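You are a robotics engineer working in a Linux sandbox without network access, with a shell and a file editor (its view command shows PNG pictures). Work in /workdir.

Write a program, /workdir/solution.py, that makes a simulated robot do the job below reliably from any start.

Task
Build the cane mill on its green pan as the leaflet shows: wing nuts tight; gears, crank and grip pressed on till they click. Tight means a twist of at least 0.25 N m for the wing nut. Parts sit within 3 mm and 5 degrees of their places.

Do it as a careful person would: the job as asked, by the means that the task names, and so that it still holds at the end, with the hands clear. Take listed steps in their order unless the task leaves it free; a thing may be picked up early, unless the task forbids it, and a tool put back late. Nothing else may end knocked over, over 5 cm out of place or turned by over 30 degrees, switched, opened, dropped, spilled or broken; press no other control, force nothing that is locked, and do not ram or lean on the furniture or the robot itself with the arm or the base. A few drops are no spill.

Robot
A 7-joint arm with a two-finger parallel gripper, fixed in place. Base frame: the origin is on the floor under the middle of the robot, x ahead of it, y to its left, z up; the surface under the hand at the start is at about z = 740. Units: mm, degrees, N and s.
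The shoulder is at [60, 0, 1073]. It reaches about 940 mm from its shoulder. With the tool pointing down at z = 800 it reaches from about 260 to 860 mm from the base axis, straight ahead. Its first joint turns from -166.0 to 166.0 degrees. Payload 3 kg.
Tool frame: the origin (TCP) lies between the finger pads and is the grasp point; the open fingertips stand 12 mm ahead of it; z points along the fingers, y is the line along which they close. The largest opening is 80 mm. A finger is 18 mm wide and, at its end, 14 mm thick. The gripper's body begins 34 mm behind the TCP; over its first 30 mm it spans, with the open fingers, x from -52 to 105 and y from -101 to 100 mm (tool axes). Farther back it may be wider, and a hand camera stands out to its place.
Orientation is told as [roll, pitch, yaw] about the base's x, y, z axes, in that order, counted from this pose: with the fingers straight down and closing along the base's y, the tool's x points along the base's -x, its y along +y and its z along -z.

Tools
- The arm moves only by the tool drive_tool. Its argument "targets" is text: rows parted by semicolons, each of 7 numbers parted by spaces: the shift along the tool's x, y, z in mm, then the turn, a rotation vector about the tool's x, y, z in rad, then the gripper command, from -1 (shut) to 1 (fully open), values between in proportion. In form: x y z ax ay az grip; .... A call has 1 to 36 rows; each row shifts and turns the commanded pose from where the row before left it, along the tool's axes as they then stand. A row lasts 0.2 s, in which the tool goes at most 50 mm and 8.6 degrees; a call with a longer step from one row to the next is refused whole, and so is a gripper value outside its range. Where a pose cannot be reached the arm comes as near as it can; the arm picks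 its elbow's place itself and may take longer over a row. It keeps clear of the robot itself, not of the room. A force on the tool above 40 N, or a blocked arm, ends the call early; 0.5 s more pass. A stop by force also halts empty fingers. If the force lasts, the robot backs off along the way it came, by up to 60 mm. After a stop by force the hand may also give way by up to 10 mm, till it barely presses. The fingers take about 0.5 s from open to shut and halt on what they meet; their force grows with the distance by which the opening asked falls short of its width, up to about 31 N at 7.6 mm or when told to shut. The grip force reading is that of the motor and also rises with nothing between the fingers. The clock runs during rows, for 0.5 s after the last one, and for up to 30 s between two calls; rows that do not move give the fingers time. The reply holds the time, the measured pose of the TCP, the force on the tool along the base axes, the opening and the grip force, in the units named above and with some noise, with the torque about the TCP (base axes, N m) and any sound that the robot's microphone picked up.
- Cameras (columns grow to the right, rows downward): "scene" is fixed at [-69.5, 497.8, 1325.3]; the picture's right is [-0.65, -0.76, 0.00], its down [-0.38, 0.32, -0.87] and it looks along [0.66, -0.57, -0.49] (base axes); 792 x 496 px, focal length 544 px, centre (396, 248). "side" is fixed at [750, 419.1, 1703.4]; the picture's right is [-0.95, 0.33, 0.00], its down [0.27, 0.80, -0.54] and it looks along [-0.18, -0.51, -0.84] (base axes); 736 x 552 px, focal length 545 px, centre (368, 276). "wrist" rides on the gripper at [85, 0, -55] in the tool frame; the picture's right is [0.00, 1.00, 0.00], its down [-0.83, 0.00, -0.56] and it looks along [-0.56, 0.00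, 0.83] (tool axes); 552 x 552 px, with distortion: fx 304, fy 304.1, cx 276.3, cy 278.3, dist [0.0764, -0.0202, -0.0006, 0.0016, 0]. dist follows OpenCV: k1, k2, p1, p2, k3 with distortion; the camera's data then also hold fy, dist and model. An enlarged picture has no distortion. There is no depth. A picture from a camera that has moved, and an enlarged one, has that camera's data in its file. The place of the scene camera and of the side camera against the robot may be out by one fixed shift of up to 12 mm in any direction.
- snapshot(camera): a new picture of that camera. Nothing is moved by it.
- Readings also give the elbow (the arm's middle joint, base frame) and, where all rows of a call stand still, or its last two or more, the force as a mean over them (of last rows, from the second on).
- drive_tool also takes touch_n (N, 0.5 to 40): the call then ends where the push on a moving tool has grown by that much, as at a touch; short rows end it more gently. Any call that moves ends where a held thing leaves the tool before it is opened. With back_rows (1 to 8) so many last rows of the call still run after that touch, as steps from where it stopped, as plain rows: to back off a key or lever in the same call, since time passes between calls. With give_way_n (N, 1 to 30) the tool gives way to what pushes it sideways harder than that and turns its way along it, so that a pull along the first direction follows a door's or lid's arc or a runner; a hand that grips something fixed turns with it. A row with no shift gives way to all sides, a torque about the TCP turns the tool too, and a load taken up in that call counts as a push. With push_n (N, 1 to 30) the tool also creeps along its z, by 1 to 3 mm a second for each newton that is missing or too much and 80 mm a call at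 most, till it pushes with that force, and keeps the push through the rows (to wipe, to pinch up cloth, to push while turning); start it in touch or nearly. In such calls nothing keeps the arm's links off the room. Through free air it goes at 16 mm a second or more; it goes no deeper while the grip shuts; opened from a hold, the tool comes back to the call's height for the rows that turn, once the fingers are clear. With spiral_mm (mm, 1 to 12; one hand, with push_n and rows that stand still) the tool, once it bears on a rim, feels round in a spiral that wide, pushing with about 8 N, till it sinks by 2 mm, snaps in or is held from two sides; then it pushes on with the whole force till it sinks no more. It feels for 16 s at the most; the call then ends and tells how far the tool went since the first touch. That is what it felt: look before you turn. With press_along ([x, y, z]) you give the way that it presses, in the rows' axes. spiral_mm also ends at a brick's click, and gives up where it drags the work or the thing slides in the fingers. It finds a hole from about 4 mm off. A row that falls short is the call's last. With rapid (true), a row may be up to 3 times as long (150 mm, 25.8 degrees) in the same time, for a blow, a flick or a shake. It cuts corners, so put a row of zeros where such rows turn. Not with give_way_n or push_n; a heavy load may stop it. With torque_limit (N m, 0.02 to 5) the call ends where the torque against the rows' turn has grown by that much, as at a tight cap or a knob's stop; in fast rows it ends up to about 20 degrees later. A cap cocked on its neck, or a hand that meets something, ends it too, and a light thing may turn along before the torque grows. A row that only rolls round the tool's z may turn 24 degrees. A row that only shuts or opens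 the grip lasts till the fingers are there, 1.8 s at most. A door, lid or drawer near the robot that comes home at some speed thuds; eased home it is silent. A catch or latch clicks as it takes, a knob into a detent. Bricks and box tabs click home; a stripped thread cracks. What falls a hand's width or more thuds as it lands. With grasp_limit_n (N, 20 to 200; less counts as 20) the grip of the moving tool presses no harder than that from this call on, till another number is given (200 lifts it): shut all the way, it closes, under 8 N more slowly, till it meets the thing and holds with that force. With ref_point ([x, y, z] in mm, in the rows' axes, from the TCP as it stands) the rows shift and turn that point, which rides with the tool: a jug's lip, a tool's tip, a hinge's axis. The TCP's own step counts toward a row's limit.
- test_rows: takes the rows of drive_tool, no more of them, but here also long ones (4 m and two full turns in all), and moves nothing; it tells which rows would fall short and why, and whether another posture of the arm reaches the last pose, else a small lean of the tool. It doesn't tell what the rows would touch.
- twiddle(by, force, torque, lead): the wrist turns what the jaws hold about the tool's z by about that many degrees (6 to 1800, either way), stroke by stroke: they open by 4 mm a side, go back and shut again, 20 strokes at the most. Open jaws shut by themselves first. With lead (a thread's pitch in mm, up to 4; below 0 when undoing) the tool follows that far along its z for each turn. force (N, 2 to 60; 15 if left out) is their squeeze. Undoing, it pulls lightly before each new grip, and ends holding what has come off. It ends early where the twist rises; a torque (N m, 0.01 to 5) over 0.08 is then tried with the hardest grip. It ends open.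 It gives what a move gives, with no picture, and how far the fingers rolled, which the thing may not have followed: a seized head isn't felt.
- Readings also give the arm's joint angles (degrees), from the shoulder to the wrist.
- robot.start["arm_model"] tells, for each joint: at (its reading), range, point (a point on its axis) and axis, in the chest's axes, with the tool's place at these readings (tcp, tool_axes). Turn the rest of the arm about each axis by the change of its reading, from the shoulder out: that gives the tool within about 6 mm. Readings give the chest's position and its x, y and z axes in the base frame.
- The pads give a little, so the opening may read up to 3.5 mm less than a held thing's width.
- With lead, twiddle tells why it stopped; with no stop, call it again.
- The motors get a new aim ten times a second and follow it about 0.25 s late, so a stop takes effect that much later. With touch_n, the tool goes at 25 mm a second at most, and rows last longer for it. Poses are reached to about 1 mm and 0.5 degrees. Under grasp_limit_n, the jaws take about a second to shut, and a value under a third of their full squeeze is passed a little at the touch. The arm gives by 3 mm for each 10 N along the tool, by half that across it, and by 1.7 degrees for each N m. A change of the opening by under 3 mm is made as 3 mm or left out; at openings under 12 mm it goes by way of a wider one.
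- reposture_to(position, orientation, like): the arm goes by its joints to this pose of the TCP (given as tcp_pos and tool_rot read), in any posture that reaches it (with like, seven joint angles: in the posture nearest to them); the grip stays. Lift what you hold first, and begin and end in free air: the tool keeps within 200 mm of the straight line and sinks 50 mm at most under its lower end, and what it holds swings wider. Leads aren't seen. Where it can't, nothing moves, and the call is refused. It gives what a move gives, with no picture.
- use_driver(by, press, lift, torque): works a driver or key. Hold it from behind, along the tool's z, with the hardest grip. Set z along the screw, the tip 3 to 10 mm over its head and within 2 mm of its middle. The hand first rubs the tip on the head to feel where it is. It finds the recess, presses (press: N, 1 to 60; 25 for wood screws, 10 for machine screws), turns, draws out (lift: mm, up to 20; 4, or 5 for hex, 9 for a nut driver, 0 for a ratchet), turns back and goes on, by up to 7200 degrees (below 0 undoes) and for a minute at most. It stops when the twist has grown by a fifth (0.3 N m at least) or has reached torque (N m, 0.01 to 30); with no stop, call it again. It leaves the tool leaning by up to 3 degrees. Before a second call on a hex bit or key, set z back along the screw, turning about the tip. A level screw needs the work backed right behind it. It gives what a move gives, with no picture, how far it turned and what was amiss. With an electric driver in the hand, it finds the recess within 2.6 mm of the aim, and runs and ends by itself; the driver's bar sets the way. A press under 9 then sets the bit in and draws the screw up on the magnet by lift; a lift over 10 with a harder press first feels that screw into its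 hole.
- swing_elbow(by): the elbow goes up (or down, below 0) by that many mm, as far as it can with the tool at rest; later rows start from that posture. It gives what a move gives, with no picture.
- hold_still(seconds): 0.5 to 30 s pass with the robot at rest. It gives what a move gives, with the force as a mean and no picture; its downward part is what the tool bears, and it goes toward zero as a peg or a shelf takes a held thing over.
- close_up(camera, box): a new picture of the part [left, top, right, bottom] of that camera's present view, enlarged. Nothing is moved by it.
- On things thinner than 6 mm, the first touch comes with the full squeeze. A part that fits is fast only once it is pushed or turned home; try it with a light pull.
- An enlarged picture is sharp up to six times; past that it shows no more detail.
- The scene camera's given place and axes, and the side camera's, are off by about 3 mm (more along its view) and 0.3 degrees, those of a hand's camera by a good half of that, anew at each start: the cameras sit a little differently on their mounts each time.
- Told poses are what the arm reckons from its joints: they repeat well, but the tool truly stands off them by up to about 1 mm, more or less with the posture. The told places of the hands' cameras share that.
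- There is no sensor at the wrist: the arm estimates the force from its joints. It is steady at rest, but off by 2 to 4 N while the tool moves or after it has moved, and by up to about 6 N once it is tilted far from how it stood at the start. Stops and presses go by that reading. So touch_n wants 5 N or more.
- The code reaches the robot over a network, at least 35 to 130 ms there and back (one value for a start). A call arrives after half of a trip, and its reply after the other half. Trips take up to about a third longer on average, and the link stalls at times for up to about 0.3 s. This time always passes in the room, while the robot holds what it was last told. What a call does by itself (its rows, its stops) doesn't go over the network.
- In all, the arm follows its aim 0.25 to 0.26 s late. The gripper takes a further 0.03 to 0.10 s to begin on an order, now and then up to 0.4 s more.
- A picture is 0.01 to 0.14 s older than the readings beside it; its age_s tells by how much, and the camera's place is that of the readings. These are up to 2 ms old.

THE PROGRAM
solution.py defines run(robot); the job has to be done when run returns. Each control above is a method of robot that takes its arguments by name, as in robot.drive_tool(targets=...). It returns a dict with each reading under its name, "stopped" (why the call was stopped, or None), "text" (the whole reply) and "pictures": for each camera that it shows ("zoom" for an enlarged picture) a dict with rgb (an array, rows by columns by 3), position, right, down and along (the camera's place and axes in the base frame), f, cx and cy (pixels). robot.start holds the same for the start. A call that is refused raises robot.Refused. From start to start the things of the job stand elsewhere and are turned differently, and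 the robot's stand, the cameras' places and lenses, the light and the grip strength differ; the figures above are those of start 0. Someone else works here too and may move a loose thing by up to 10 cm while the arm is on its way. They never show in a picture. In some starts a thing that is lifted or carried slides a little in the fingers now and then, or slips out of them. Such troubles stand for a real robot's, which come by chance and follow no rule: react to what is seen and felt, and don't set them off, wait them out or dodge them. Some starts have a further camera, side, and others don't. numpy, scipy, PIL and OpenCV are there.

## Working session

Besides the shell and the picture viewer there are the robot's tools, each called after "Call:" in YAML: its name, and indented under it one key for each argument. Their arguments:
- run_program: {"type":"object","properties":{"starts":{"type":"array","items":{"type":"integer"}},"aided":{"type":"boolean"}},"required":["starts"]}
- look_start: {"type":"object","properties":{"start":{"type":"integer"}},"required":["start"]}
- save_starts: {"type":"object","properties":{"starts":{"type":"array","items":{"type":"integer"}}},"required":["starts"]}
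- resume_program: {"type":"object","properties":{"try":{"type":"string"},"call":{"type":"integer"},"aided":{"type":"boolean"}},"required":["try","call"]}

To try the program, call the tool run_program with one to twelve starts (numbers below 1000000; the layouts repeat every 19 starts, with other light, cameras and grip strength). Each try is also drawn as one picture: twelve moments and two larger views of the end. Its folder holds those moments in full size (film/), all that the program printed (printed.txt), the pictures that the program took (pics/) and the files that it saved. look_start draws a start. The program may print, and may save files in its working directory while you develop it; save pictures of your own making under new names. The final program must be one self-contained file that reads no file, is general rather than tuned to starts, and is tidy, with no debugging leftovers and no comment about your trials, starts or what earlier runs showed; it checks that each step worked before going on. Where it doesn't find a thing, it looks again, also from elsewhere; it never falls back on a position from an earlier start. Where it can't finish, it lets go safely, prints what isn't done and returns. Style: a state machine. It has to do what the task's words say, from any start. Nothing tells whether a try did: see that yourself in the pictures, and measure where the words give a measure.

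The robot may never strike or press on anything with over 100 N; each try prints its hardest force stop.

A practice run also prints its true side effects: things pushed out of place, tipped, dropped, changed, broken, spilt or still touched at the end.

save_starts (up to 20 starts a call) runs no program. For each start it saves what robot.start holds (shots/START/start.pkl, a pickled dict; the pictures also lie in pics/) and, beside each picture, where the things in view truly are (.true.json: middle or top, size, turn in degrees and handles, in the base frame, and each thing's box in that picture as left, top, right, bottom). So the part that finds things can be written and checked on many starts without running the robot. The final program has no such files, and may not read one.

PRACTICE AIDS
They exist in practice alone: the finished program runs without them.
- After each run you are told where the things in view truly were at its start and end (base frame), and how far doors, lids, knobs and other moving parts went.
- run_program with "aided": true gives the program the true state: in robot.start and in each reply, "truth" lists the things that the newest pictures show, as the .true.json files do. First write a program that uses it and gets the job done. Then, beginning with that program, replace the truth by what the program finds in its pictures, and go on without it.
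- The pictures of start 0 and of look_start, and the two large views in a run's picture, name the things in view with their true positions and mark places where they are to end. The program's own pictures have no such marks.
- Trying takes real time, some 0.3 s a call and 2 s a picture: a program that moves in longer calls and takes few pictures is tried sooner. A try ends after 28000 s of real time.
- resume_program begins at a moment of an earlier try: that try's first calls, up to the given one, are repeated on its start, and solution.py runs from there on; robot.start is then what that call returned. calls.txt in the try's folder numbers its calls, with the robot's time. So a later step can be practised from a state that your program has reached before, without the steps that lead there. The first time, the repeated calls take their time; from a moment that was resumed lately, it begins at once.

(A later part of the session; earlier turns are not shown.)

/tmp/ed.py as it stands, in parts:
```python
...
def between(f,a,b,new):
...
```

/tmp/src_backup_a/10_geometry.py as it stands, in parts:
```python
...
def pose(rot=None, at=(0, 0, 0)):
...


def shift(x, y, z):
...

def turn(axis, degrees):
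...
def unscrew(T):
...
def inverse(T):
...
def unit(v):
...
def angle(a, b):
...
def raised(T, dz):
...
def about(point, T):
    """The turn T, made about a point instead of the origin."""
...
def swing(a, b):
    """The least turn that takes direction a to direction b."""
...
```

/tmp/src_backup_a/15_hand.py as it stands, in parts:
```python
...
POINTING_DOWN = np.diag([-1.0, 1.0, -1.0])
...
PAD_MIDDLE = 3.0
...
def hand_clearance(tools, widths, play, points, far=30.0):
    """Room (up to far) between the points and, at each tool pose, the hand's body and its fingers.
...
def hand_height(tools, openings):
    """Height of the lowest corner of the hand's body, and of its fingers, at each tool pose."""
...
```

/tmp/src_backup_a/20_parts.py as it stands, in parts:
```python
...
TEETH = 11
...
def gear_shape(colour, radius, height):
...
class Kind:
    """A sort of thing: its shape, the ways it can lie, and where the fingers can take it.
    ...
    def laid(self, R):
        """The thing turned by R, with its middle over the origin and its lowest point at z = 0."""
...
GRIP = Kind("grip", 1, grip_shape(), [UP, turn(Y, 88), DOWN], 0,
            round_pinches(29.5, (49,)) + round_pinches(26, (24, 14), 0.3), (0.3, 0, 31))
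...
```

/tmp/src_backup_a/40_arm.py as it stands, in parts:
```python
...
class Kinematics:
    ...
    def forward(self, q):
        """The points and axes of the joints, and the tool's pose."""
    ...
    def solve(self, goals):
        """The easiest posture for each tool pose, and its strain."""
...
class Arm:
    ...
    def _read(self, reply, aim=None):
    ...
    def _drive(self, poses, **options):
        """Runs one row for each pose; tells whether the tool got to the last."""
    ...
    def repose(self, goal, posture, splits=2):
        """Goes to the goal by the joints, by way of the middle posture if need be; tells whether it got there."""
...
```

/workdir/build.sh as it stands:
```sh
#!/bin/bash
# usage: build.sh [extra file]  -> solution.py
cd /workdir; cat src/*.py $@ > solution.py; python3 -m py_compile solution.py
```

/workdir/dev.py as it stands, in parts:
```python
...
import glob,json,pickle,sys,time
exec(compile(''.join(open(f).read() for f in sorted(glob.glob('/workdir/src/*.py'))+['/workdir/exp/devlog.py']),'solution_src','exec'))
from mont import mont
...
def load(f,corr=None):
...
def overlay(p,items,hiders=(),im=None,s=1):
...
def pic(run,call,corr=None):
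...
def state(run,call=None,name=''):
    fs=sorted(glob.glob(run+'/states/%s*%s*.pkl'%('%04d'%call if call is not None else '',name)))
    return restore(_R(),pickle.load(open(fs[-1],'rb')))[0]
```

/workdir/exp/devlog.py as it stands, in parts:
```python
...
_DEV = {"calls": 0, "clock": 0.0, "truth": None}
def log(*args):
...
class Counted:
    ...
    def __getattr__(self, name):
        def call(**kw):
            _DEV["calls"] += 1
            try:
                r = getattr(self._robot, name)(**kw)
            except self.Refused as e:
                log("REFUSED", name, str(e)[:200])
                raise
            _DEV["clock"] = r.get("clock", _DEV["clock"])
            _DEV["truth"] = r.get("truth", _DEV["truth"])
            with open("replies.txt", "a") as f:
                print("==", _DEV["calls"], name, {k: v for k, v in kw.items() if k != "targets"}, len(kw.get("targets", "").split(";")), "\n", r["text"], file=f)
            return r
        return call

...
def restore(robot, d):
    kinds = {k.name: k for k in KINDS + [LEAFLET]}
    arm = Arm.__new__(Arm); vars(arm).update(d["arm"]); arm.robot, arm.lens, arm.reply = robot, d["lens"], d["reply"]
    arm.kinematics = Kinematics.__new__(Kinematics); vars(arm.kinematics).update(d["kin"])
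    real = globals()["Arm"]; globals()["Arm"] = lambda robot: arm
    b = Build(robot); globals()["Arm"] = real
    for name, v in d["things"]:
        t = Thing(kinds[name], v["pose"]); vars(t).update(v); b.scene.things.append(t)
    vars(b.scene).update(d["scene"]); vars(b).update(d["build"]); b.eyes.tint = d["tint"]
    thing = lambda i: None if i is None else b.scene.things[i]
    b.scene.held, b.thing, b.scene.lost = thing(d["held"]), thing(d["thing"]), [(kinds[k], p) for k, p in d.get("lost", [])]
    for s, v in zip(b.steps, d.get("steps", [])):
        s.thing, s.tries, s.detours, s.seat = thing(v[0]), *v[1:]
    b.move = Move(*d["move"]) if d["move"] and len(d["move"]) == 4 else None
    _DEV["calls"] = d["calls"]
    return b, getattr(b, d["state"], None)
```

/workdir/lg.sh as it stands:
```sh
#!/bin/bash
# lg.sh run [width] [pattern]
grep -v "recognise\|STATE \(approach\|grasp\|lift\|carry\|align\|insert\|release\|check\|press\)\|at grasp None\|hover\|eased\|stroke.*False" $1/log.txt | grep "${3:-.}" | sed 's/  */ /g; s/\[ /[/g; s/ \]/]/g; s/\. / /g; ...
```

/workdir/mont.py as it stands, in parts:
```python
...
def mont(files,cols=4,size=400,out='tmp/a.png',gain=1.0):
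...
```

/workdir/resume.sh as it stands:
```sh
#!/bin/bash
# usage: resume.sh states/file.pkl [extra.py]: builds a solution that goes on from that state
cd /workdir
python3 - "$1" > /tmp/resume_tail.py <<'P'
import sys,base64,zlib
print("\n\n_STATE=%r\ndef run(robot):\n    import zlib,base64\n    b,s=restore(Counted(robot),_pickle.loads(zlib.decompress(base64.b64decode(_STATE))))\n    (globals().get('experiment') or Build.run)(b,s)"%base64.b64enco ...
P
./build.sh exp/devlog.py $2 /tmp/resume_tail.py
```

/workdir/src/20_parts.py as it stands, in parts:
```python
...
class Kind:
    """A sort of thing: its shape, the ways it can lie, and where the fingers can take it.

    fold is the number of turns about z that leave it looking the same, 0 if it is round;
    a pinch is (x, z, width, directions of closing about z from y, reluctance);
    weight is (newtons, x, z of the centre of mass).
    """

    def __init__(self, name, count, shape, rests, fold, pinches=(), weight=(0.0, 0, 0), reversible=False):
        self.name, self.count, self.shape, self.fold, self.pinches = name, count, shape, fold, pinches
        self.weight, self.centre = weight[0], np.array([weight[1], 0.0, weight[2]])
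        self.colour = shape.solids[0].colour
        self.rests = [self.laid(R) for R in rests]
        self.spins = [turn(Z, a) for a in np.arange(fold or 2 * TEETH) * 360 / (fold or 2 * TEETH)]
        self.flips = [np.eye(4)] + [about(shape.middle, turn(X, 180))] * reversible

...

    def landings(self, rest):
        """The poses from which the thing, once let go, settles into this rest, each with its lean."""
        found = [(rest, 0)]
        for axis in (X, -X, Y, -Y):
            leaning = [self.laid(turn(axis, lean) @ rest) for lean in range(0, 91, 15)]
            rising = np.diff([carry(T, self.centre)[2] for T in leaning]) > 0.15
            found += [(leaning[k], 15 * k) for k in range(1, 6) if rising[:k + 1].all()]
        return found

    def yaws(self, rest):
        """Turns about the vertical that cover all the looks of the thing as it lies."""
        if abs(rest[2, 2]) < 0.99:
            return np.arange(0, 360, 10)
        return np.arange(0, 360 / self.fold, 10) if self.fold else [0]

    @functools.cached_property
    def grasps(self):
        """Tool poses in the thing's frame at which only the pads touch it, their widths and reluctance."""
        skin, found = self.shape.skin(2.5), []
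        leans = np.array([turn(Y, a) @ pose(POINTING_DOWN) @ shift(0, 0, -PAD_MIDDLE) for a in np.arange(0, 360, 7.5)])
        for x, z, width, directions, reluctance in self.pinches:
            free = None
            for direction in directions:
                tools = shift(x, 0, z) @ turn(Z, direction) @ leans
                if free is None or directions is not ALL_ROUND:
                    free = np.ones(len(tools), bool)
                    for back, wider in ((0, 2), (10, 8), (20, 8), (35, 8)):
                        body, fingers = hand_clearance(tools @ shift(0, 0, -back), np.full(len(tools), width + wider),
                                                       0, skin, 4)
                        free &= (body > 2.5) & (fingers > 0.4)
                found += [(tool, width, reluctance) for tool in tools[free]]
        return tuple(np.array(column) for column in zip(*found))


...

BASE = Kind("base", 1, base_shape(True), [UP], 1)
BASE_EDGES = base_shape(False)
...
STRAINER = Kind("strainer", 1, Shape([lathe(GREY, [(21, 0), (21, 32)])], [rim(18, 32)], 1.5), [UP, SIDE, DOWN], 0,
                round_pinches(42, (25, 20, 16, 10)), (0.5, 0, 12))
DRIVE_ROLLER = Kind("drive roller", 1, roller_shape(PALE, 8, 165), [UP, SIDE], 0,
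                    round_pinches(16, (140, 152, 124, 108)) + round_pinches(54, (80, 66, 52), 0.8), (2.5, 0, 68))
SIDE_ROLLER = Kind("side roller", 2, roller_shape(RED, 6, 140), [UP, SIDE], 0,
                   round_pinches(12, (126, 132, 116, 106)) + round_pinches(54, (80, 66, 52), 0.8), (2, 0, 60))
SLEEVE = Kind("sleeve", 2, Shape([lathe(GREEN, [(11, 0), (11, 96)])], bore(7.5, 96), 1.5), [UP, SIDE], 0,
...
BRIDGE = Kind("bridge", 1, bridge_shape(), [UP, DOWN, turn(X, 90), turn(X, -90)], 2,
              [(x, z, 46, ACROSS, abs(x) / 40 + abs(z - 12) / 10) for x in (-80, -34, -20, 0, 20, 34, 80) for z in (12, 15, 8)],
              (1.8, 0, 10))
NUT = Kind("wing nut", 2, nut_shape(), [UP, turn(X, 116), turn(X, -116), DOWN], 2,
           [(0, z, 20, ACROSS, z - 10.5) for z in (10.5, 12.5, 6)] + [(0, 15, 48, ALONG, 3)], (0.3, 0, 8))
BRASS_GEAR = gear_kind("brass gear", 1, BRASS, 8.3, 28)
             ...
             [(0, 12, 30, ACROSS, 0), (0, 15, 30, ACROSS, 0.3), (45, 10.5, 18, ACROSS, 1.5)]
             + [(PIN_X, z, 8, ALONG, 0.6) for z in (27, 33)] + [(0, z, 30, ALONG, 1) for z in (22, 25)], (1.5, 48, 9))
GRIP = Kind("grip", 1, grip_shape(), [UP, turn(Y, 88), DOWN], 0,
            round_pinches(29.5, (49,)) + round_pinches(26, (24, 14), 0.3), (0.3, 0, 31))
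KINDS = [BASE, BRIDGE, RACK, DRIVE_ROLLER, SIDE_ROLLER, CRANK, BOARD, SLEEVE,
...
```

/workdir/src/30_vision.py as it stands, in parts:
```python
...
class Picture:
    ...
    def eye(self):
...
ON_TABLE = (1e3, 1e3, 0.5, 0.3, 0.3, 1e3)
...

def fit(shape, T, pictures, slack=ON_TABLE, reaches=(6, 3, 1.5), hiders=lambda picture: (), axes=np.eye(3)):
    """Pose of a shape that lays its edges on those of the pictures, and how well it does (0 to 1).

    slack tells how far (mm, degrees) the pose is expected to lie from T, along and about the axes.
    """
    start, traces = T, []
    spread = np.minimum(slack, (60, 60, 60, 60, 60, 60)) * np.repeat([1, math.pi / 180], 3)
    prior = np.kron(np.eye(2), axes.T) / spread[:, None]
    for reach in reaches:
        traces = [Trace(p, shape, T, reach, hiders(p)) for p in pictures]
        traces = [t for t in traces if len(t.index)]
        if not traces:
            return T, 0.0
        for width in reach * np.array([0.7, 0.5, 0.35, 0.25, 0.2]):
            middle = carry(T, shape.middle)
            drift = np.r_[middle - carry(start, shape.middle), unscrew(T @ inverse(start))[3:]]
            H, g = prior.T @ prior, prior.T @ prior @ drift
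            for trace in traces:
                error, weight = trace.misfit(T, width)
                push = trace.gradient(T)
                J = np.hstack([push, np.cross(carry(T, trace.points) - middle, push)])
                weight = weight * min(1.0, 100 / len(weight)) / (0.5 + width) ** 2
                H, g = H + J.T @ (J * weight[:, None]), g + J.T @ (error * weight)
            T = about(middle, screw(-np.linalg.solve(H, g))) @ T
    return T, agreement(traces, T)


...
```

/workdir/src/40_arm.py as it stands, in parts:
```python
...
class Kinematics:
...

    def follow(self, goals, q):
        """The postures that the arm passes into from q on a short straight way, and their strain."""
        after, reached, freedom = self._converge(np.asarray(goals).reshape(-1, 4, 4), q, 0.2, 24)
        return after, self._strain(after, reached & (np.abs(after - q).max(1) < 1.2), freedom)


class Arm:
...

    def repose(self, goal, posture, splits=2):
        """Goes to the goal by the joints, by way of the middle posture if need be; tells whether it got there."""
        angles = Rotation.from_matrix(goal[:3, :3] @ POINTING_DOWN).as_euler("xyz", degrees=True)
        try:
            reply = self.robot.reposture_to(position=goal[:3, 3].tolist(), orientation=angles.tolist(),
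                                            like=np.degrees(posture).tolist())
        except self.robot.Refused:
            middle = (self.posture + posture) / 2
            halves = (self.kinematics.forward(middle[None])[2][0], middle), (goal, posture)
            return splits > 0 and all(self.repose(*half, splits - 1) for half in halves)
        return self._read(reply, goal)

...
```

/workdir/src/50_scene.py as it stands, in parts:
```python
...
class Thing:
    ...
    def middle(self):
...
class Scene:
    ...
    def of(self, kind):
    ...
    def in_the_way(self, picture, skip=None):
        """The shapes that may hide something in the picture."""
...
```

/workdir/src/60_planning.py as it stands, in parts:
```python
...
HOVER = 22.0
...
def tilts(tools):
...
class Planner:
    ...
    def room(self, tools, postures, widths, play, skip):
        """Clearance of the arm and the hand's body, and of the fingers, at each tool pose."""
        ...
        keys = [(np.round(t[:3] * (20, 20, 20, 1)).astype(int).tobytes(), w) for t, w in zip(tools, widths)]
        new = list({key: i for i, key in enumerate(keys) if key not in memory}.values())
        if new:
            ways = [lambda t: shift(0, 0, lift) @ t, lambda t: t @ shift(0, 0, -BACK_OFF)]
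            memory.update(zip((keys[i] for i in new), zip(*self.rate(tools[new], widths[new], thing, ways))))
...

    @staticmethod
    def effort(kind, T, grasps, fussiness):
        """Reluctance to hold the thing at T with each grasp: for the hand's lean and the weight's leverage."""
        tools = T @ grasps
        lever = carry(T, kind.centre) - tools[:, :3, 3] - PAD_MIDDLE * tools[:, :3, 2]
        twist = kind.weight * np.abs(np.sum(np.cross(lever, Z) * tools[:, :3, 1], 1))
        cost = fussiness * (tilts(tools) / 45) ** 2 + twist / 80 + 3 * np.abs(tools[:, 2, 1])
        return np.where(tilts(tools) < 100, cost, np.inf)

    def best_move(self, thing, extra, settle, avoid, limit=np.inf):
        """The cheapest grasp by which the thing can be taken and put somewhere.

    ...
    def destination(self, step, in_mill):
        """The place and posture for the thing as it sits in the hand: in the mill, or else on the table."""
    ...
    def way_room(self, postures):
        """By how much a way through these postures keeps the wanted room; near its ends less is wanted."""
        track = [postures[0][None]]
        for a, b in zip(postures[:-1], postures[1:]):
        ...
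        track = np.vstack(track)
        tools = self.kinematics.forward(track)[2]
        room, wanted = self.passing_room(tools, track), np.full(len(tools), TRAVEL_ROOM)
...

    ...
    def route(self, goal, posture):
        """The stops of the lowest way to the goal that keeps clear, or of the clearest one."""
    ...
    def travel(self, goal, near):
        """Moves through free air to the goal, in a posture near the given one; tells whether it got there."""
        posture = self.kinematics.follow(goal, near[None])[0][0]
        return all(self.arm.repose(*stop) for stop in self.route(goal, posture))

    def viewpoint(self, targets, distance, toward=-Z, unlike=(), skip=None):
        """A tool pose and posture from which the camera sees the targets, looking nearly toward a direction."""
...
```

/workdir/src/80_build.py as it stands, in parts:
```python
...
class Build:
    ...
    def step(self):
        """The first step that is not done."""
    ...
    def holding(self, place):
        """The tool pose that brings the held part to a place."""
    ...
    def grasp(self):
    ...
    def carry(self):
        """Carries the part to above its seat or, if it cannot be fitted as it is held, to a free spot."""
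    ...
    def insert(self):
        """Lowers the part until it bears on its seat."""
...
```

```bash
cd /workdir && grep -A3 "^== 578 " runs/020_start3/replies.txt | cut -c1-400; cat > /tmp/d3.py <<'P'
import sys; sys.path.insert(0,'/workdir')
from dev import *
for run,call,name in (('runs/020_start3',578,'carry'),('runs/020_start2',122,'approach'),('runs/020_start2',139,'carry')):
    import os
    fs=sorted(f for f in os.listdir(run+'/states') if name in f and abs(int(f[:4])-call)<3); b=restore(type('R',(),dict(start=None,Refused=Exception))(),pickle.load(open(run+'/states/'+fs[0],'rb')))[0]
    print(fs[0],b.arm.tool[:3,3],np.degrees(b.arm.posture).round())
    def rep(goal,q,splits=2):
        print('   ->',goal[:3,3].round(),tilts(goal[None]).round(),np.degrees(q).round()); return True
    b.arm.repose=rep
    if name=='carry':
        f=b.in_mill and b.planner.destination(b.step,True) or b.planner.destination(b.step,False)
        b.planner.travel(b.holding(raised(f[0],HOVER+(b.step.entry if b.in_mill else 0))),f[1])
    else: b.planner.travel(b.thing.pose@b.move.grasp@shift(0,0,-70),b.move.posture)
print(np.degrees(b.arm.kinematics.low),np.degrees(b.arm.kinematics.high))
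P
python3 /tmp/d3.py; grep "^== 12[3-8] \|^== 14[0-3] " runs/020_start2/replies.txt | sed 's/\(\.[0-9]\)[0-9]*/\1/g' | cut -c1-220
```

```text
== 578 reposture_to {'position': [797.7, -363.0, 990.3588288687732], 'orientation': [3.2999999999999985, 7.300000000000004, 163.1], 'like': [-26.017073650744905, 60.090057597478165, 0.7547404623448949, 38.46942292722958, -2.9271925193029205, 73.74032589425019, -187.95046332645921]} 1 
 clock: 791.5
tcp_pos: [798.4, -363.0, 989.9]
tool_rot: [3.3, 7.3, 163.1]
0577_carry.pkl [ 797.7 -363.   793.1] [ -26.   74.    1.   43.   -4.   56. -187.]
   -> [ 798. -363.  990.] [8.] [ -26.   60.    1.   38.   -3.   74. -188.]
   -> [ 630. -326.  990.] [53.] [-47.  24.   6. 105.  59.  63.  60.]
   -> [ 630. -326.  792.] [53.] [-47.  46.   8.  99.  66.  53.  44.]
0122_approach.pkl [328.4 345.8 914.2] [ 61.   0.   1. 146. -50.  47. -50.]
  no clear route -10.76
   -> [ 246.  259. 1201.] [34.] [ 66. -43.   7. 141. -29.  88. -77.]
   -> [285. 251. 827.] [37.] [155.  43. -76. 166. 151.  30.  79.]
0139_carry.pkl [314.3 277.3 805.6] [  53.   10.   -3.  154.  141.   20. -130.]
  no clear route -1.25
   -> [ 595.   53. 1134.] [57.] [ -0.  41.   2.  52.  12. 143.  16.]
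   -> [595.  53. 944.] [57.] [  1.  45.   1.  74.   9. 118.  10.]
[-164.  -99. -164.    6. -164.  -33. -209.] [164.  99. 164. 174. 164. 179. 119.]
== 123 reposture_to {'position': [245.7, 258.7, 1201.1], 'orientation': [-0.0, 34.2, 149.9], 'like': [65.8, -42.5, 6.5, 141.2, -29.1, 88.2, -76.6]} 1 
== 125 reposture_to {'position': [33.9, 368.4, 889.9], 'orientation': [30.5, 41.5, 38.1], 'like': [109.8, 0.1, -34.1, 153.5, 61.2, 59.1, 0.6]} 1 
== 127 reposture_to {'position': [125.7, 320.3, 771.3], 'orientation': [-11.8, 29.8, -64.5], 'like': [128.4, 21.5, -50.9, 159.6, 106.3, 44.7, 39.7]} 1 
== 141 reposture_to {'position': [544.0, 441.7, 1037.6], 'orientation': [73.0, -17.8, 32.4], 'like': [26.5, 25.6, -0.6, 102.9, 76.7, 81.0, -56.3]} 1 
== 142 reposture_to {'position': [594.5, 61.1, 1133.5], 'orientation': [0.0, 57.2, -8.0], 'like': [0.4, 41.1, 2.1, 52.2, 12.8, 142.5, 17.0]} 1 
== 143 reposture_to {'position': [594.5, 61.1, 943.5], 'orientation': [0.0, 57.2, -8.0], 'like': [1.6, 44.9, 1.0, 73.4, 9.5, 117.9, 10.8]} 1 
```

```bash
cd /workdir && ls runs/020_start3/states | tail -8 | tr '\n' ' '; sed -n 576,582p runs/020_start3/calls.txt; cat > exp/x1.py <<'P'


def experiment(b, s):
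    arm = b.arm
    def attempt(name, q):
        q = np.radians(q)
        T = arm.kinematics.forward(q[None])[2][0]
        ok = arm.repose(T, q, 0)
        log(name, ok, T[:3, 3], np.degrees(q).round(), "->", np.degrees(arm.posture).round())
        return ok
    home = np.degrees(arm.posture)
    goal = np.array([-47, 24, 6, 105, 59, 63, 60.0])
    for name, q in (("quarter", home + (goal - home) / 4), ("tenth", home + (goal - home) / 10),
                    ("no j7", np.r_[goal[:6], home[6]]), ("j7 only", np.r_[home[:6], -120]),
                    ("in", home + (0, -15, 0, 30, 0, 0, 0)), ("in2", home + (0, -30, 0, 60, 0, -10, 0))):
        if attempt(name, q):
            if name.startswith("in"):
                attempt("  then goal", goal)
            attempt("  back", home)
P
./resume.sh runs/020_start3/states/0578_carry.pkl exp/x1.py; sed -i 's/^    _DEV\["calls"\] = d\["calls"\]/    _DEV["calls"] = d["calls"]/' exp/devlog.py
```

```text
0572_grasp.pkl 0575_lift.pkl 0577_carry.pkl 0581_carry.pkl 0584_carry.pkl 0587_carry.pkl 0590_give_up.pkl 0594_finish.pkl 576 789.7 s drive_tool
577 789.8 s close_up
578 791.5 s reposture_to
579 801.2 s drive_tool
580 804.0 s drive_tool
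581 805.0 s drive_tool
582 806.2 s drive_toolTraceback (most recent call last):
  File "<stdin>", line 2, in <module>
FileNotFoundError: [Errno 2] No such file or directory: 'runs/020_start3/states/0578_carry.pkl'
```

```bash
cd /workdir && python3 - <<'P'
f='/workdir/exp/devlog.py'; s=open(f).read()
s=s.replace('''                log("REFUSED", name, str(e)[:200])
''','''                _DEV["calls"] -= 1
                log("REFUSED", name, str(e)[:200], np.round(kw.get("position", [])), np.round(kw.get("like", [])))
''').replace('''            _DEV["truth"] = r.get("truth", _DEV["truth"])
''','''            _DEV["truth"] = r.get("truth", _DEV["truth"])
            if name == "close_up" and "truth" in r:
                with open("truth.pkl", "ab") as f:
                    _pickle.dump((_DEV["calls"], r["truth"]), f)
''')
open(f,'w').write(s)
P
./resume.sh runs/020_start3/states/0581_carry.pkl exp/x1.py
```

```text
(no output)
```

Call:
resume_program:
  try: "runs/020_start3"
  call: 578
  aided: true

```text
start 3: the program ran to its end; ended at 829 s after 13 calls; force stops 1, the hardest at 40 N; side effects: trapiche crank is still touched; picture: runs/021_start3/film.png
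truly, at the start (base frame, mm): side roller middle [536.0, 558.0, 810.0], turned 119.0 degrees; side roller middle [822.0, 397.0, 810.0], turned 133.0 degrees; drive roller middle [785.0, 94.0, 822.0], turned -59.0 degrees; spacer sleeve middle [617.0, 461.0, 796.0], turned -100.0 degrees; spacer sleeve middle [602.0, 382.0, 796.0], turned -100.0 degrees; mill bridge middle [701.0, -282.0, 750.0], turned -94.0 degrees; juice strainer middle [470.0, 258.0, 756.0], turned -143.0 degrees; wing nut middle [400.0, 202.0, 751.0], turned -141.0 degrees; wing nut middle [528.0, 419.0, 751.0], turned 108.0 degrees; brass gear middle [469.0, -416.0, 754.0], turned 171.0 degrees; steel gear middle [502.0, -137.0, 752.0], turned -14.0 degrees; steel gear middle [463.0, 6.0, 752.0], turned 18.0 degrees; mill crank middle [812.0, -310.0, 752.0], turned 72.0 degrees; crank grip middle [393.0, -286.0, 754.0], turned -81.0 degrees
truly, at the end (base frame, mm): side roller middle [632.0, 156.0, 852.0], turned 154.0 degrees; side roller middle [632.0, 44.0, 852.0], turned -122.0 degrees; drive roller middle [632.0, 100.0, 865.0], turned -90.0 degrees; spacer sleeve middle [631.0, -25.0, 828.0], turned -79.0 degrees; spacer sleeve middle [632.0, 225.0, 828.0], turned -143.0 degrees; mill bridge middle [632.0, 100.0, 886.0], turned 90.0 degrees; juice strainer middle [561.0, 100.0, 786.0], turned -139.0 degrees; wing nut middle [632.0, 225.0, 907.0], turned -130.0 degrees; wing nut middle [632.0, -25.0, 907.0], turned 64.0 degrees; brass gear middle [632.0, 100.0, 911.0], turned -125.0 degrees; steel gear middle [632.0, 44.0, 910.0], turned 175.0 degrees; steel gear middle [632.0, 157.0, 910.0], turned 79.0 degrees; mill crank middle [588.0, -291.0, 986.0], turned 134.0 degrees;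 crank grip middle [393.0, -286.0, 754.0], turned -81.0 degrees
```

```bash
cd /workdir; ./lg.sh runs/021_start3 200
```

```text
[581] REFUSED reposture_to it found no way there; nothing moved [765 -357 982] [-32 51 3 55 11 71 -126]
[581] quarter False [764.8 -357.5 982] [-32 51 3 55 11 71 -126] -> [-27 61 2 38 -4 74 -188]
[582] tenth True [786.2 -361.1 985.1] [-29 57 3 44 2 73 -163] -> [-28 57 2 45 2 73 -163]
[583] back True [798.9 -362.2 989.6] [-27 61 2 38 -4 74 -188] -> [-27 61 3 37 -5 74 -187]
[584] no j7 True [625 -329.8 991] [-47 24 6 105 59 63 -188] -> [-47 24 6 105 59 63 -187]
[585] back True [798.9 -362.2 989.6] [-27 61 2 38 -4 74 -188] -> [-26 61 2 38 -4 74 -188]
[586] j7 only True [798.9 -362.2 989.6] [-27 61 2 38 -4 74 -120] -> [-26 61 2 37 -4 74 -121]
[587] back True [798.9 -362.2 989.6] [-27 61 2 38 -4 74 -188] -> [-27 61 4 37 -6 74 -187]
[588] in True [718.5 -315.7 943.1] [-27 46 2 68 -4 74 -188] -> [-28 46 5 68 -7 74 -187]
[589] then goal True [625 -329.8 991] [-47 24 6 105 59 63 60] -> [-46 24 4 105 60 63 60]
[589] REFUSED reposture_to it found no way there; nothing moved [799 -362 990] [-27 61 2 38 -4 74 -188]
[589] back False [798.9 -362.2 989.6] [-27 61 2 38 -4 74 -188] -> [-46 24 4 105 60 63 60]
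[590] in2 True [627.2 -266.6 909.2] [-27 31 2 98 -4 64 -188] -> [-28 31 4 98 -5 64 -187]
[591] then goal True [625 -329.8 991] [-47 24 6 105 59 63 60] -> [-45 24 4 105 60 64 60]
[591] REFUSED reposture_to it found no way there; nothing moved [799 -362 990] [-27 61 2 38 -4 74 -188]
[591] back False [798.9 -362.2 989.6] [-27 61 2 38 -4 74 -188] -> [-45 24 4 105 60 64 60]
```

```bash
cd /workdir && python3 - <<'P'
import sys; sys.path.insert(0,'/tmp'); from ed import *
sub(30,'''def fit(shape, T, pictures, slack=ON_TABLE, reaches=(6, 3, 1.5), hiders=lambda picture: (), axes=np.eye(3)):''',
'''def fit(shape, T, pictures, slack=ON_TABLE, reaches=(6, 3, 1.5), hiders=lambda picture: (), axes=np.eye(3), pivot=None):''')
sub(30,'''along and about the axes.
    """
    start, traces = T, []
''','''along and about the axes,
    at the pivot or else at the shape's middle.
    """
    start, traces = T, []
    anchor = shape.middle if pivot is None else carry(inverse(T), pivot)
''')
sub(30,'''            middle = carry(T, shape.middle)
            drift = np.r_[middle - carry(start, shape.middle),''','''            middle = carry(T, anchor)
            drift = np.r_[middle - carry(start, anchor),''')
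P
cat > /tmp/d4.py <<'P'
import sys; sys.path.insert(0,'/workdir')
from dev import *
import os
run='runs/020_start2'
R=type('R',(),dict(start=None,Refused=Exception))
def st(f): return restore(R(),pickle.load(open(run+'/states/'+f,'rb')))[0]
ih=st('0137_lift.pkl').scene.in_hand
ims=[]
for f,call in (('0139_carry.pkl',136),('0144_carry.pkl',140),('0147_insert.pkl',0),('0152_free_part.pkl',148)):
    if not call: continue
    b=st(f); tool=b.arm.tool; p=pic(run,call,b.arm.correction); p.tool=tool; p.opening=b.arm.opening; th=b.scene.held
    print(f,np.abs(p.told-tool@b.arm.mount).max().round(2))
    pads,cl=carry(tool,3*Z),tool[:3,1]; T0=tool@ih; res=[]
    for droop in (0,-9,-18,-27,9,18,27):
        G=about(pads,turn(cl,droop))@T0; ac=unit(np.cross(cl,G[:3,2]))
        T,e=b.eyes.fit(th.shape,G,[p],(1.5,.7,1.5,.8,8,4),(4,2.5,1.2),th,axes=np.column_stack([ac,cl,np.cross(ac,cl)]),pivot=pads)
        res.append((e,T)); print('  ',droop,round(e,2),carry(inverse(tool)@T@inverse(T0)@tool,3*Z).round(1),(unscrew(inverse(tool)@T@inverse(T0)@tool)[3:]*57.3).round(1),carry(T,(0,0,0)).round(1))
    T=max(res,key=lambda r:r[0])[1]; print('   was',th.pose[:3,3].round(1))
    ims.append(overlay(p,[(th.shape,T)],b.scene.in_the_way(p,th)))
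mont(ims,3,552)
P
ls runs/020_start2/states | grep "^01[345]" | tr '\n' ' '; python3 /tmp/d4.py
```

```text
0131_approach.pkl 0134_grasp.pkl 0137_lift.pkl 0139_carry.pkl 0143_align.pkl 0145_carry.pkl 0146_align.pkl 0150_insert.pkl 0152_free_part.pkl 0153_align.pkl 0157_insert.pkl 0159_free_part.pkl 0139_carry.pkl 0.5
   0 0.34 [-0.8 -0.2  1.8] [-0.1 -0.7  0. ] [405.  367.1 805.4]
   -9 0.38 [-0.1 -0.   2.7] [  0.1 -11.9  -0.2] [407.3 360.8 827.9]
   -18 0.44 [-0.4  0.   2.3] [ -0.1 -21.5   0.2] [407.5 352.2 847.6]
   -27 0.54 [-0.2 -0.1  2.8] [  0.  -27.5  -0.1] [405.7 346.5 858.8]
   9 0.36 [ 0.1 -0.2  3.6] [ 0.1  9.1 -0.1] [399.2 370.6 782.8]
   18 0.79 [ 0.4 -0.4  4.1] [ 0.1 17.2  0.2] [393.2 370.8 765.5]
   27 0.3 [-0.9  0.1  1.6] [-0.1 26.6 -0.1] [383.4 369.5 750.2]
   was [399.6 369.1 786.3]Traceback (most recent call last):
  File "/tmp/d4.py", line 11, in <module>
    b=st(f); tool=b.arm.tool; p=pic(run,call,b.arm.correction); p.tool=tool; p.opening=b.arm.opening; th=b.scene.held
  File "/tmp/d4.py", line 6, in st
    def st(f): return restore(R(),pickle.load(open(run+'/states/'+f,'rb')))[0]
                                              ~~~~^^^^^^^^^^^^^^^^^^^^^^^
FileNotFoundError: [Errno 2] No such file or directory: 'runs/020_start2/states/0144_carry.pkl'
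```

```bash
cd /workdir && cat > /tmp/d5.py <<'P'
import sys; sys.path.insert(0,'/workdir')
from dev import *
b=state('runs/020_start2',name='give_up'); sc,pl,arm=b.scene,b.planner,b.arm
th=sc.of(GRIP)[0]; print(th.pose.round(2),th.middle,sc.floor)
g,w,rel=GRIP.grasps; tools=th.pose@g
body,fing=hand_height(tools,w+8); a=(body>sc.floor+3)&(fing>sc.floor+.7)&(tilts(tools)<100)
tools,w,g=tools[a],w[a],g[a]; q,s=arm.kinematics.solve(tools); bb,f=pl.room(tools,q,w,8,th)
for i in range(len(w)): print(int(g[i,2,3]),w[i],tools[i,:3,2].round(2),tools[i,:3,0].round(1),s[i].round(1),bb[i].round(1),f[i].round(1))
P
python3 /tmp/d5.py
```

```text
[[   0.04    0.14    0.99  606.47]
 [  -0.01    0.99   -0.14 -188.81]
 [  -1.      0.      0.04  753.5 ]
 [   0.      0.      0.      1.  ]] [ 635.14 -193.01  754.66] 741.1732000993114
12 26 [ 0.41 -0.06 -0.91] [-0.9  0.1 -0.4] 0.6 -25.8 0.0
13 26 [ 0.29 -0.04 -0.95] [-0.9  0.1 -0.3] 0.3 -20.5 0.0
13 26 [ 0.17 -0.02 -0.99] [-1.   0.1 -0.2] 0.0 -17.8 0.0
14 26 [ 0.04 -0.01 -1.  ] [-1.   0.1 -0. ] 0.0 -26.4 0.0
14 26 [-0.09  0.01 -1.  ] [-1.   0.1  0.1] 0.0 -47.6 0.0
14 26 [-0.22  0.03 -0.98] [-1.   0.1  0.2] 0.0 -38.8 0.0
15 26 [-0.34  0.05 -0.94] [-0.9  0.1  0.3] 0.0 -12.3 0.0
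15 26 [-0.46  0.07 -0.89] [-0.9  0.1  0.5] 0.0 2.5 0.0
15 26 [-0.57  0.08 -0.82] [-0.8  0.1  0.6] 0.0 3.2 0.0
15 26 [-0.46  0.07 -0.89] [ 0.9 -0.1 -0.5] 0.0 2.5 0.0
15 26 [-0.34  0.05 -0.94] [ 0.9 -0.1 -0.3] 0.0 -12.3 0.0
14 26 [-0.22  0.03 -0.98] [ 1.  -0.1 -0.2] 0.0 -38.8 0.0
14 26 [-0.09  0.01 -1.  ] [ 1.  -0.1 -0.1] 0.0 -47.6 0.0
14 26 [ 0.04 -0.01 -1.  ] [ 1.  -0.1  0. ] 0.2 -25.8 0.0
13 26 [ 0.17 -0.02 -0.99] [ 1.  -0.1  0.2] 0.4 -14.7 0.0
13 26 [ 0.29 -0.04 -0.95] [ 0.9 -0.1  0.3] 0.3 -20.5 0.0
12 26 [ 0.41 -0.06 -0.91] [ 0.9 -0.1  0.4] 0.7 -25.8 0.0
12 26 [ 0.53 -0.08 -0.85] [ 0.8 -0.1  0.5] 1.6 -20.2 0.0
12 26 [ 0.63 -0.09 -0.77] [ 0.8 -0.1  0.6] 1.2 -22.3 0.0
11 26 [ 0.73 -0.11 -0.68] [ 0.7 -0.1  0.7] 2.2 -14.1 0.0
```

```bash
cd /workdir && python3 - <<'P'
import sys; sys.path.insert(0,'/tmp'); from ed import *
between(20,'''    @functools.cached_property
    def grasps''','''BASE = Kind(''','''    def settled(self, T):
        """The pose in which the thing comes to rest, over the same spot, when let go at T just above z = 0."""
        lean, rest = min(((angle(landing[2, :3], T[2, :3]), rest) for rest, landing, _ in self.landings),
                         key=lambda found: found[0])
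        return shift(*carry(T, self.shape.middle)[:2], 0) @ self.laid(swing(T[:3, :3] @ rest[2, :3], Z) @ T)

    @functools.cached_property
    def grasps(self):
        return self.holds(self.pinches)

    @functools.cached_property
    def rough_grasps(self):
        return self.holds(self.pinches + self.tugs)

    def holds(self, pinches):
        """Tool poses in the thing's frame at which only the pads touch it, their widths and reluctance."""
        skin, found = self.shape.skin(2.5), []
        leans = np.array([turn(Y, a) @ pose(POINTING_DOWN) @ shift(0, 0, -PAD_MIDDLE) for a in np.arange(0, 360, 7.5)])
        for x, z, width, directions, reluctance in pinches:
            free = None
            for direction in directions:
                tools = shift(x, 0, z) @ direction @ leans
                if free is None or directions is not ALL_ROUND:
                    free = np.ones(len(tools), bool)
                    for back, wider in ((0, 2.5), (10, 8), (20, 8), (35, 8)):
                        body, fingers = hand_clearance(tools @ shift(0, 0, -back), np.full(len(tools), width + wider),
                                                       0, skin, 4)
                        free &= (body > 2.5) & (fingers > 0.4)
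                found += [(tool, width, reluctance) for tool in tools[free]]
        return tuple(np.array(column) for column in zip(*found))


UP, SIDE, DOWN = np.eye(4), turn(Y, 90), turn(X, 180)
ALL_ROUND = [turn(Z, k * 180 / TEETH) for k in range(2 * TEETH)]
ACROSS, ALONG, ENDWAYS = [UP, turn(Z, 180)], [turn(Z, 90), turn(Z, -90)], [turn(X, 90), turn(X, -90)]
TUG = 10.0


def round_pinches(width, heights, reluctance=0.0):
    return [(0, z, width, ALL_ROUND, reluctance + 0.2 * i) for i, z in enumerate(heights)]


def gear_kind(name, count, colour, radius, height):
    return Kind(name, count, gear_shape(colour, radius, height), [UP, DOWN, turn(Y, 133), SIDE], TEETH,
                round_pinches(26, (20, 22.5, 25)) + round_pinches(63, (7, 12), 2) + [(0, height / 2, height, ENDWAYS, 2)],
                (1.5, 0, 9))


''')
between(20,'''    def landings(self, rest):''','''    def yaws''','''    @functools.cached_property
    def landings(self):
        """Each rest with the poses from which the thing, once let go, settles into it, and their lean."""
        found = []
        for rest in self.rests:
            found.append((rest, rest, 0))
            for axis in (X, -X, Y, -Y):
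                leaning = [self.laid(turn(axis, lean) @ rest) for lean in range(0, 91, 15)]
                rising = np.diff([carry(T, self.centre)[2] for T in leaning]) > 0.15
                found += [(rest, leaning[k], 15 * k) for k in range(1, 6) if rising[:k + 1].all()]
        return found

''')
sub(20,'''    a pinch is (x, z, width, directions of closing about z from y, reluctance);
''','''    a pinch is (x, z, width, turns from y to the directions of closing, reluctance); tugs only serve to drag it;
''')
sub(20,"pinches=(), weight=(0.0, 0, 0), reversible=False):","pinches=(), weight=(0.0, 0, 0), tugs=(), reversible=False):")
sub(20,"self.name, self.count, self.shape, self.fold, self.pinches = name, count, shape, fold, pinches","self.name, self.count, self.shape, self.fold = name, count, shape, fold\n        self.pinches, self.tugs = list(pinches), list(tugs)")
sub(20,"round_pinches(42, (25, 20, 16, 10)), (0.5, 0, 12))","round_pinches(42, (25, 20, 16, 10)) + [(0, 16, 32, ENDWAYS, 2)], (0.5, 0, 12))")
sub(20,"(2.5, 0, 68))","(2.5, 0, 68),\n                    round_pinches(12, (2,), TUG))")
sub(20,"(2, 0, 60))","(2, 0, 60),\n                   round_pinches(12, (2,), TUG))")
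sub(20,'''for z in (12, 15, 8)],
              (1.8, 0, 10))''','''for z in (12, 15, 8)]
              + [(x, 10, 20, ENDWAYS, 2) for x in (-28, 28)],
              (1.8, 0, 10), [(x, 12, 46, ACROSS, TUG) for x in (-140, -110, 110, 140)])''')
sub(20,"[(0, 15, 48, ALONG, 3)]","[(0, 15, 48.6, ALONG, 3)]")
sub(20,'''+ [(0, z, 30, ALONG, 1) for z in (22, 25)], (1.5, 48, 9))''','''+ [(0, z, 30, ALONG, 1) for z in (22, 25)]
             + [(x, 6.2, 10, ENDWAYS, 1) for x in (30, 48, 70, 92)] + [(0, 11, 22, ENDWAYS, 1.5)], (1.5, 48, 9))''')
sub(20,"round_pinches(26, (24, 14), 0.3), (0.3, 0, 31))","round_pinches(26, (24, 14), 0.3) + [(0, 29, 58, ENDWAYS, 2)], (0.3, 0, 31))")

sub(40,'''    def repose(self, goal, posture, splits=2):
        """Goes to the goal by the joints, by way of the middle posture if need be; tells whether it got there."""''','''    def repose(self, goal, posture):
        """Goes to the goal by the joints, or else along the same way in rows; tells whether it got there."""''')
between(40,'''            middle = (self.posture + posture) / 2''','''        return self._read(reply, goal)''','''            way = self.kinematics.forward(self.kinematics.track([self.posture, posture], 2))[2][1:-1]
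            way = [*way, goal]
            return all(self._drive(way[i:i + 36]) for i in range(0, len(way), 36))
''')
sub(40,'''    def follow(self, goals, q):''','''    @staticmethod
    def track(postures, coarseness=1):
        """The postures passed on the way through the given ones, in steps that move the hand only a little."""
        track = [postures[0][None]]
        for a, b in zip(postures[:-1], postures[1:]):
            count = int(np.abs((b - a) * (900, 900, 600, 600, 400, 400, 330)).sum() / (20 * coarseness)) + 2
            track.append(a + np.linspace(0, 1, count)[1:, None] * (b - a))
        return np.vstack(track)

    def follow(self, goals, q):''')
between(60,'''        track = [postures[0][None]]''','''        tools = self.kinematics.forward(track)[2]''','''        track = self.kinematics.track(postures, 1.6)
''')
between(60,'''        posture = self.kinematics.follow(goal, near[None])[0][0]
        return all(''','''    def viewpoint''','''        postures, strain = self.kinematics.follow(goal, near[None])
        if np.isinf(strain[0]):
            postures, strain = self.kinematics.solve(goal)
        return np.isfinite(strain[0]) and all(self.arm.repose(*stop) for stop in self.route(goal, postures[0]))

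''')
P
sed -n '/^STAND_OFF/,/def passing_room/p' src/60_planning.py | grep -n "def " 
```

```text
11:def tilts(tools):
18:    def __init__(self, arm, scene):
21:    def room(self, tools, postures, widths, play, skip):
41:    def opening(self, tool, posture, width, skip):
46:    def rate(self, tools, widths, skip, ways):
64:    def rate_places(self, thing, tools, widths, lift, memory):
77:    def effort(kind, T, grasps, fussiness):
85:    def best_move(self, thing, extra, settle, avoid, limit=np.inf):
114:    def fitting_effort(self, step, grasps):
120:    def settle_in_mill(self, thing, step, grasps, widths, memory):
131:    def table_effort(self, kind, T, grasps, widths):
136:    def stages(self, thing, step):
141:    def work_out_stages(self, thing, step):
155:    def free_spots(self, thing, count=3):
172:    def staging_effort(self, kind, stages, grasps, widths):
175:    def settle_on_table(self, thing, stages, spots, grasps, widths, memory):
185:    def transfer(self, thing, step, avoid):
199:    def destination(self, step, in_mill):
212:    def passing_room(self, tools, postures):
```

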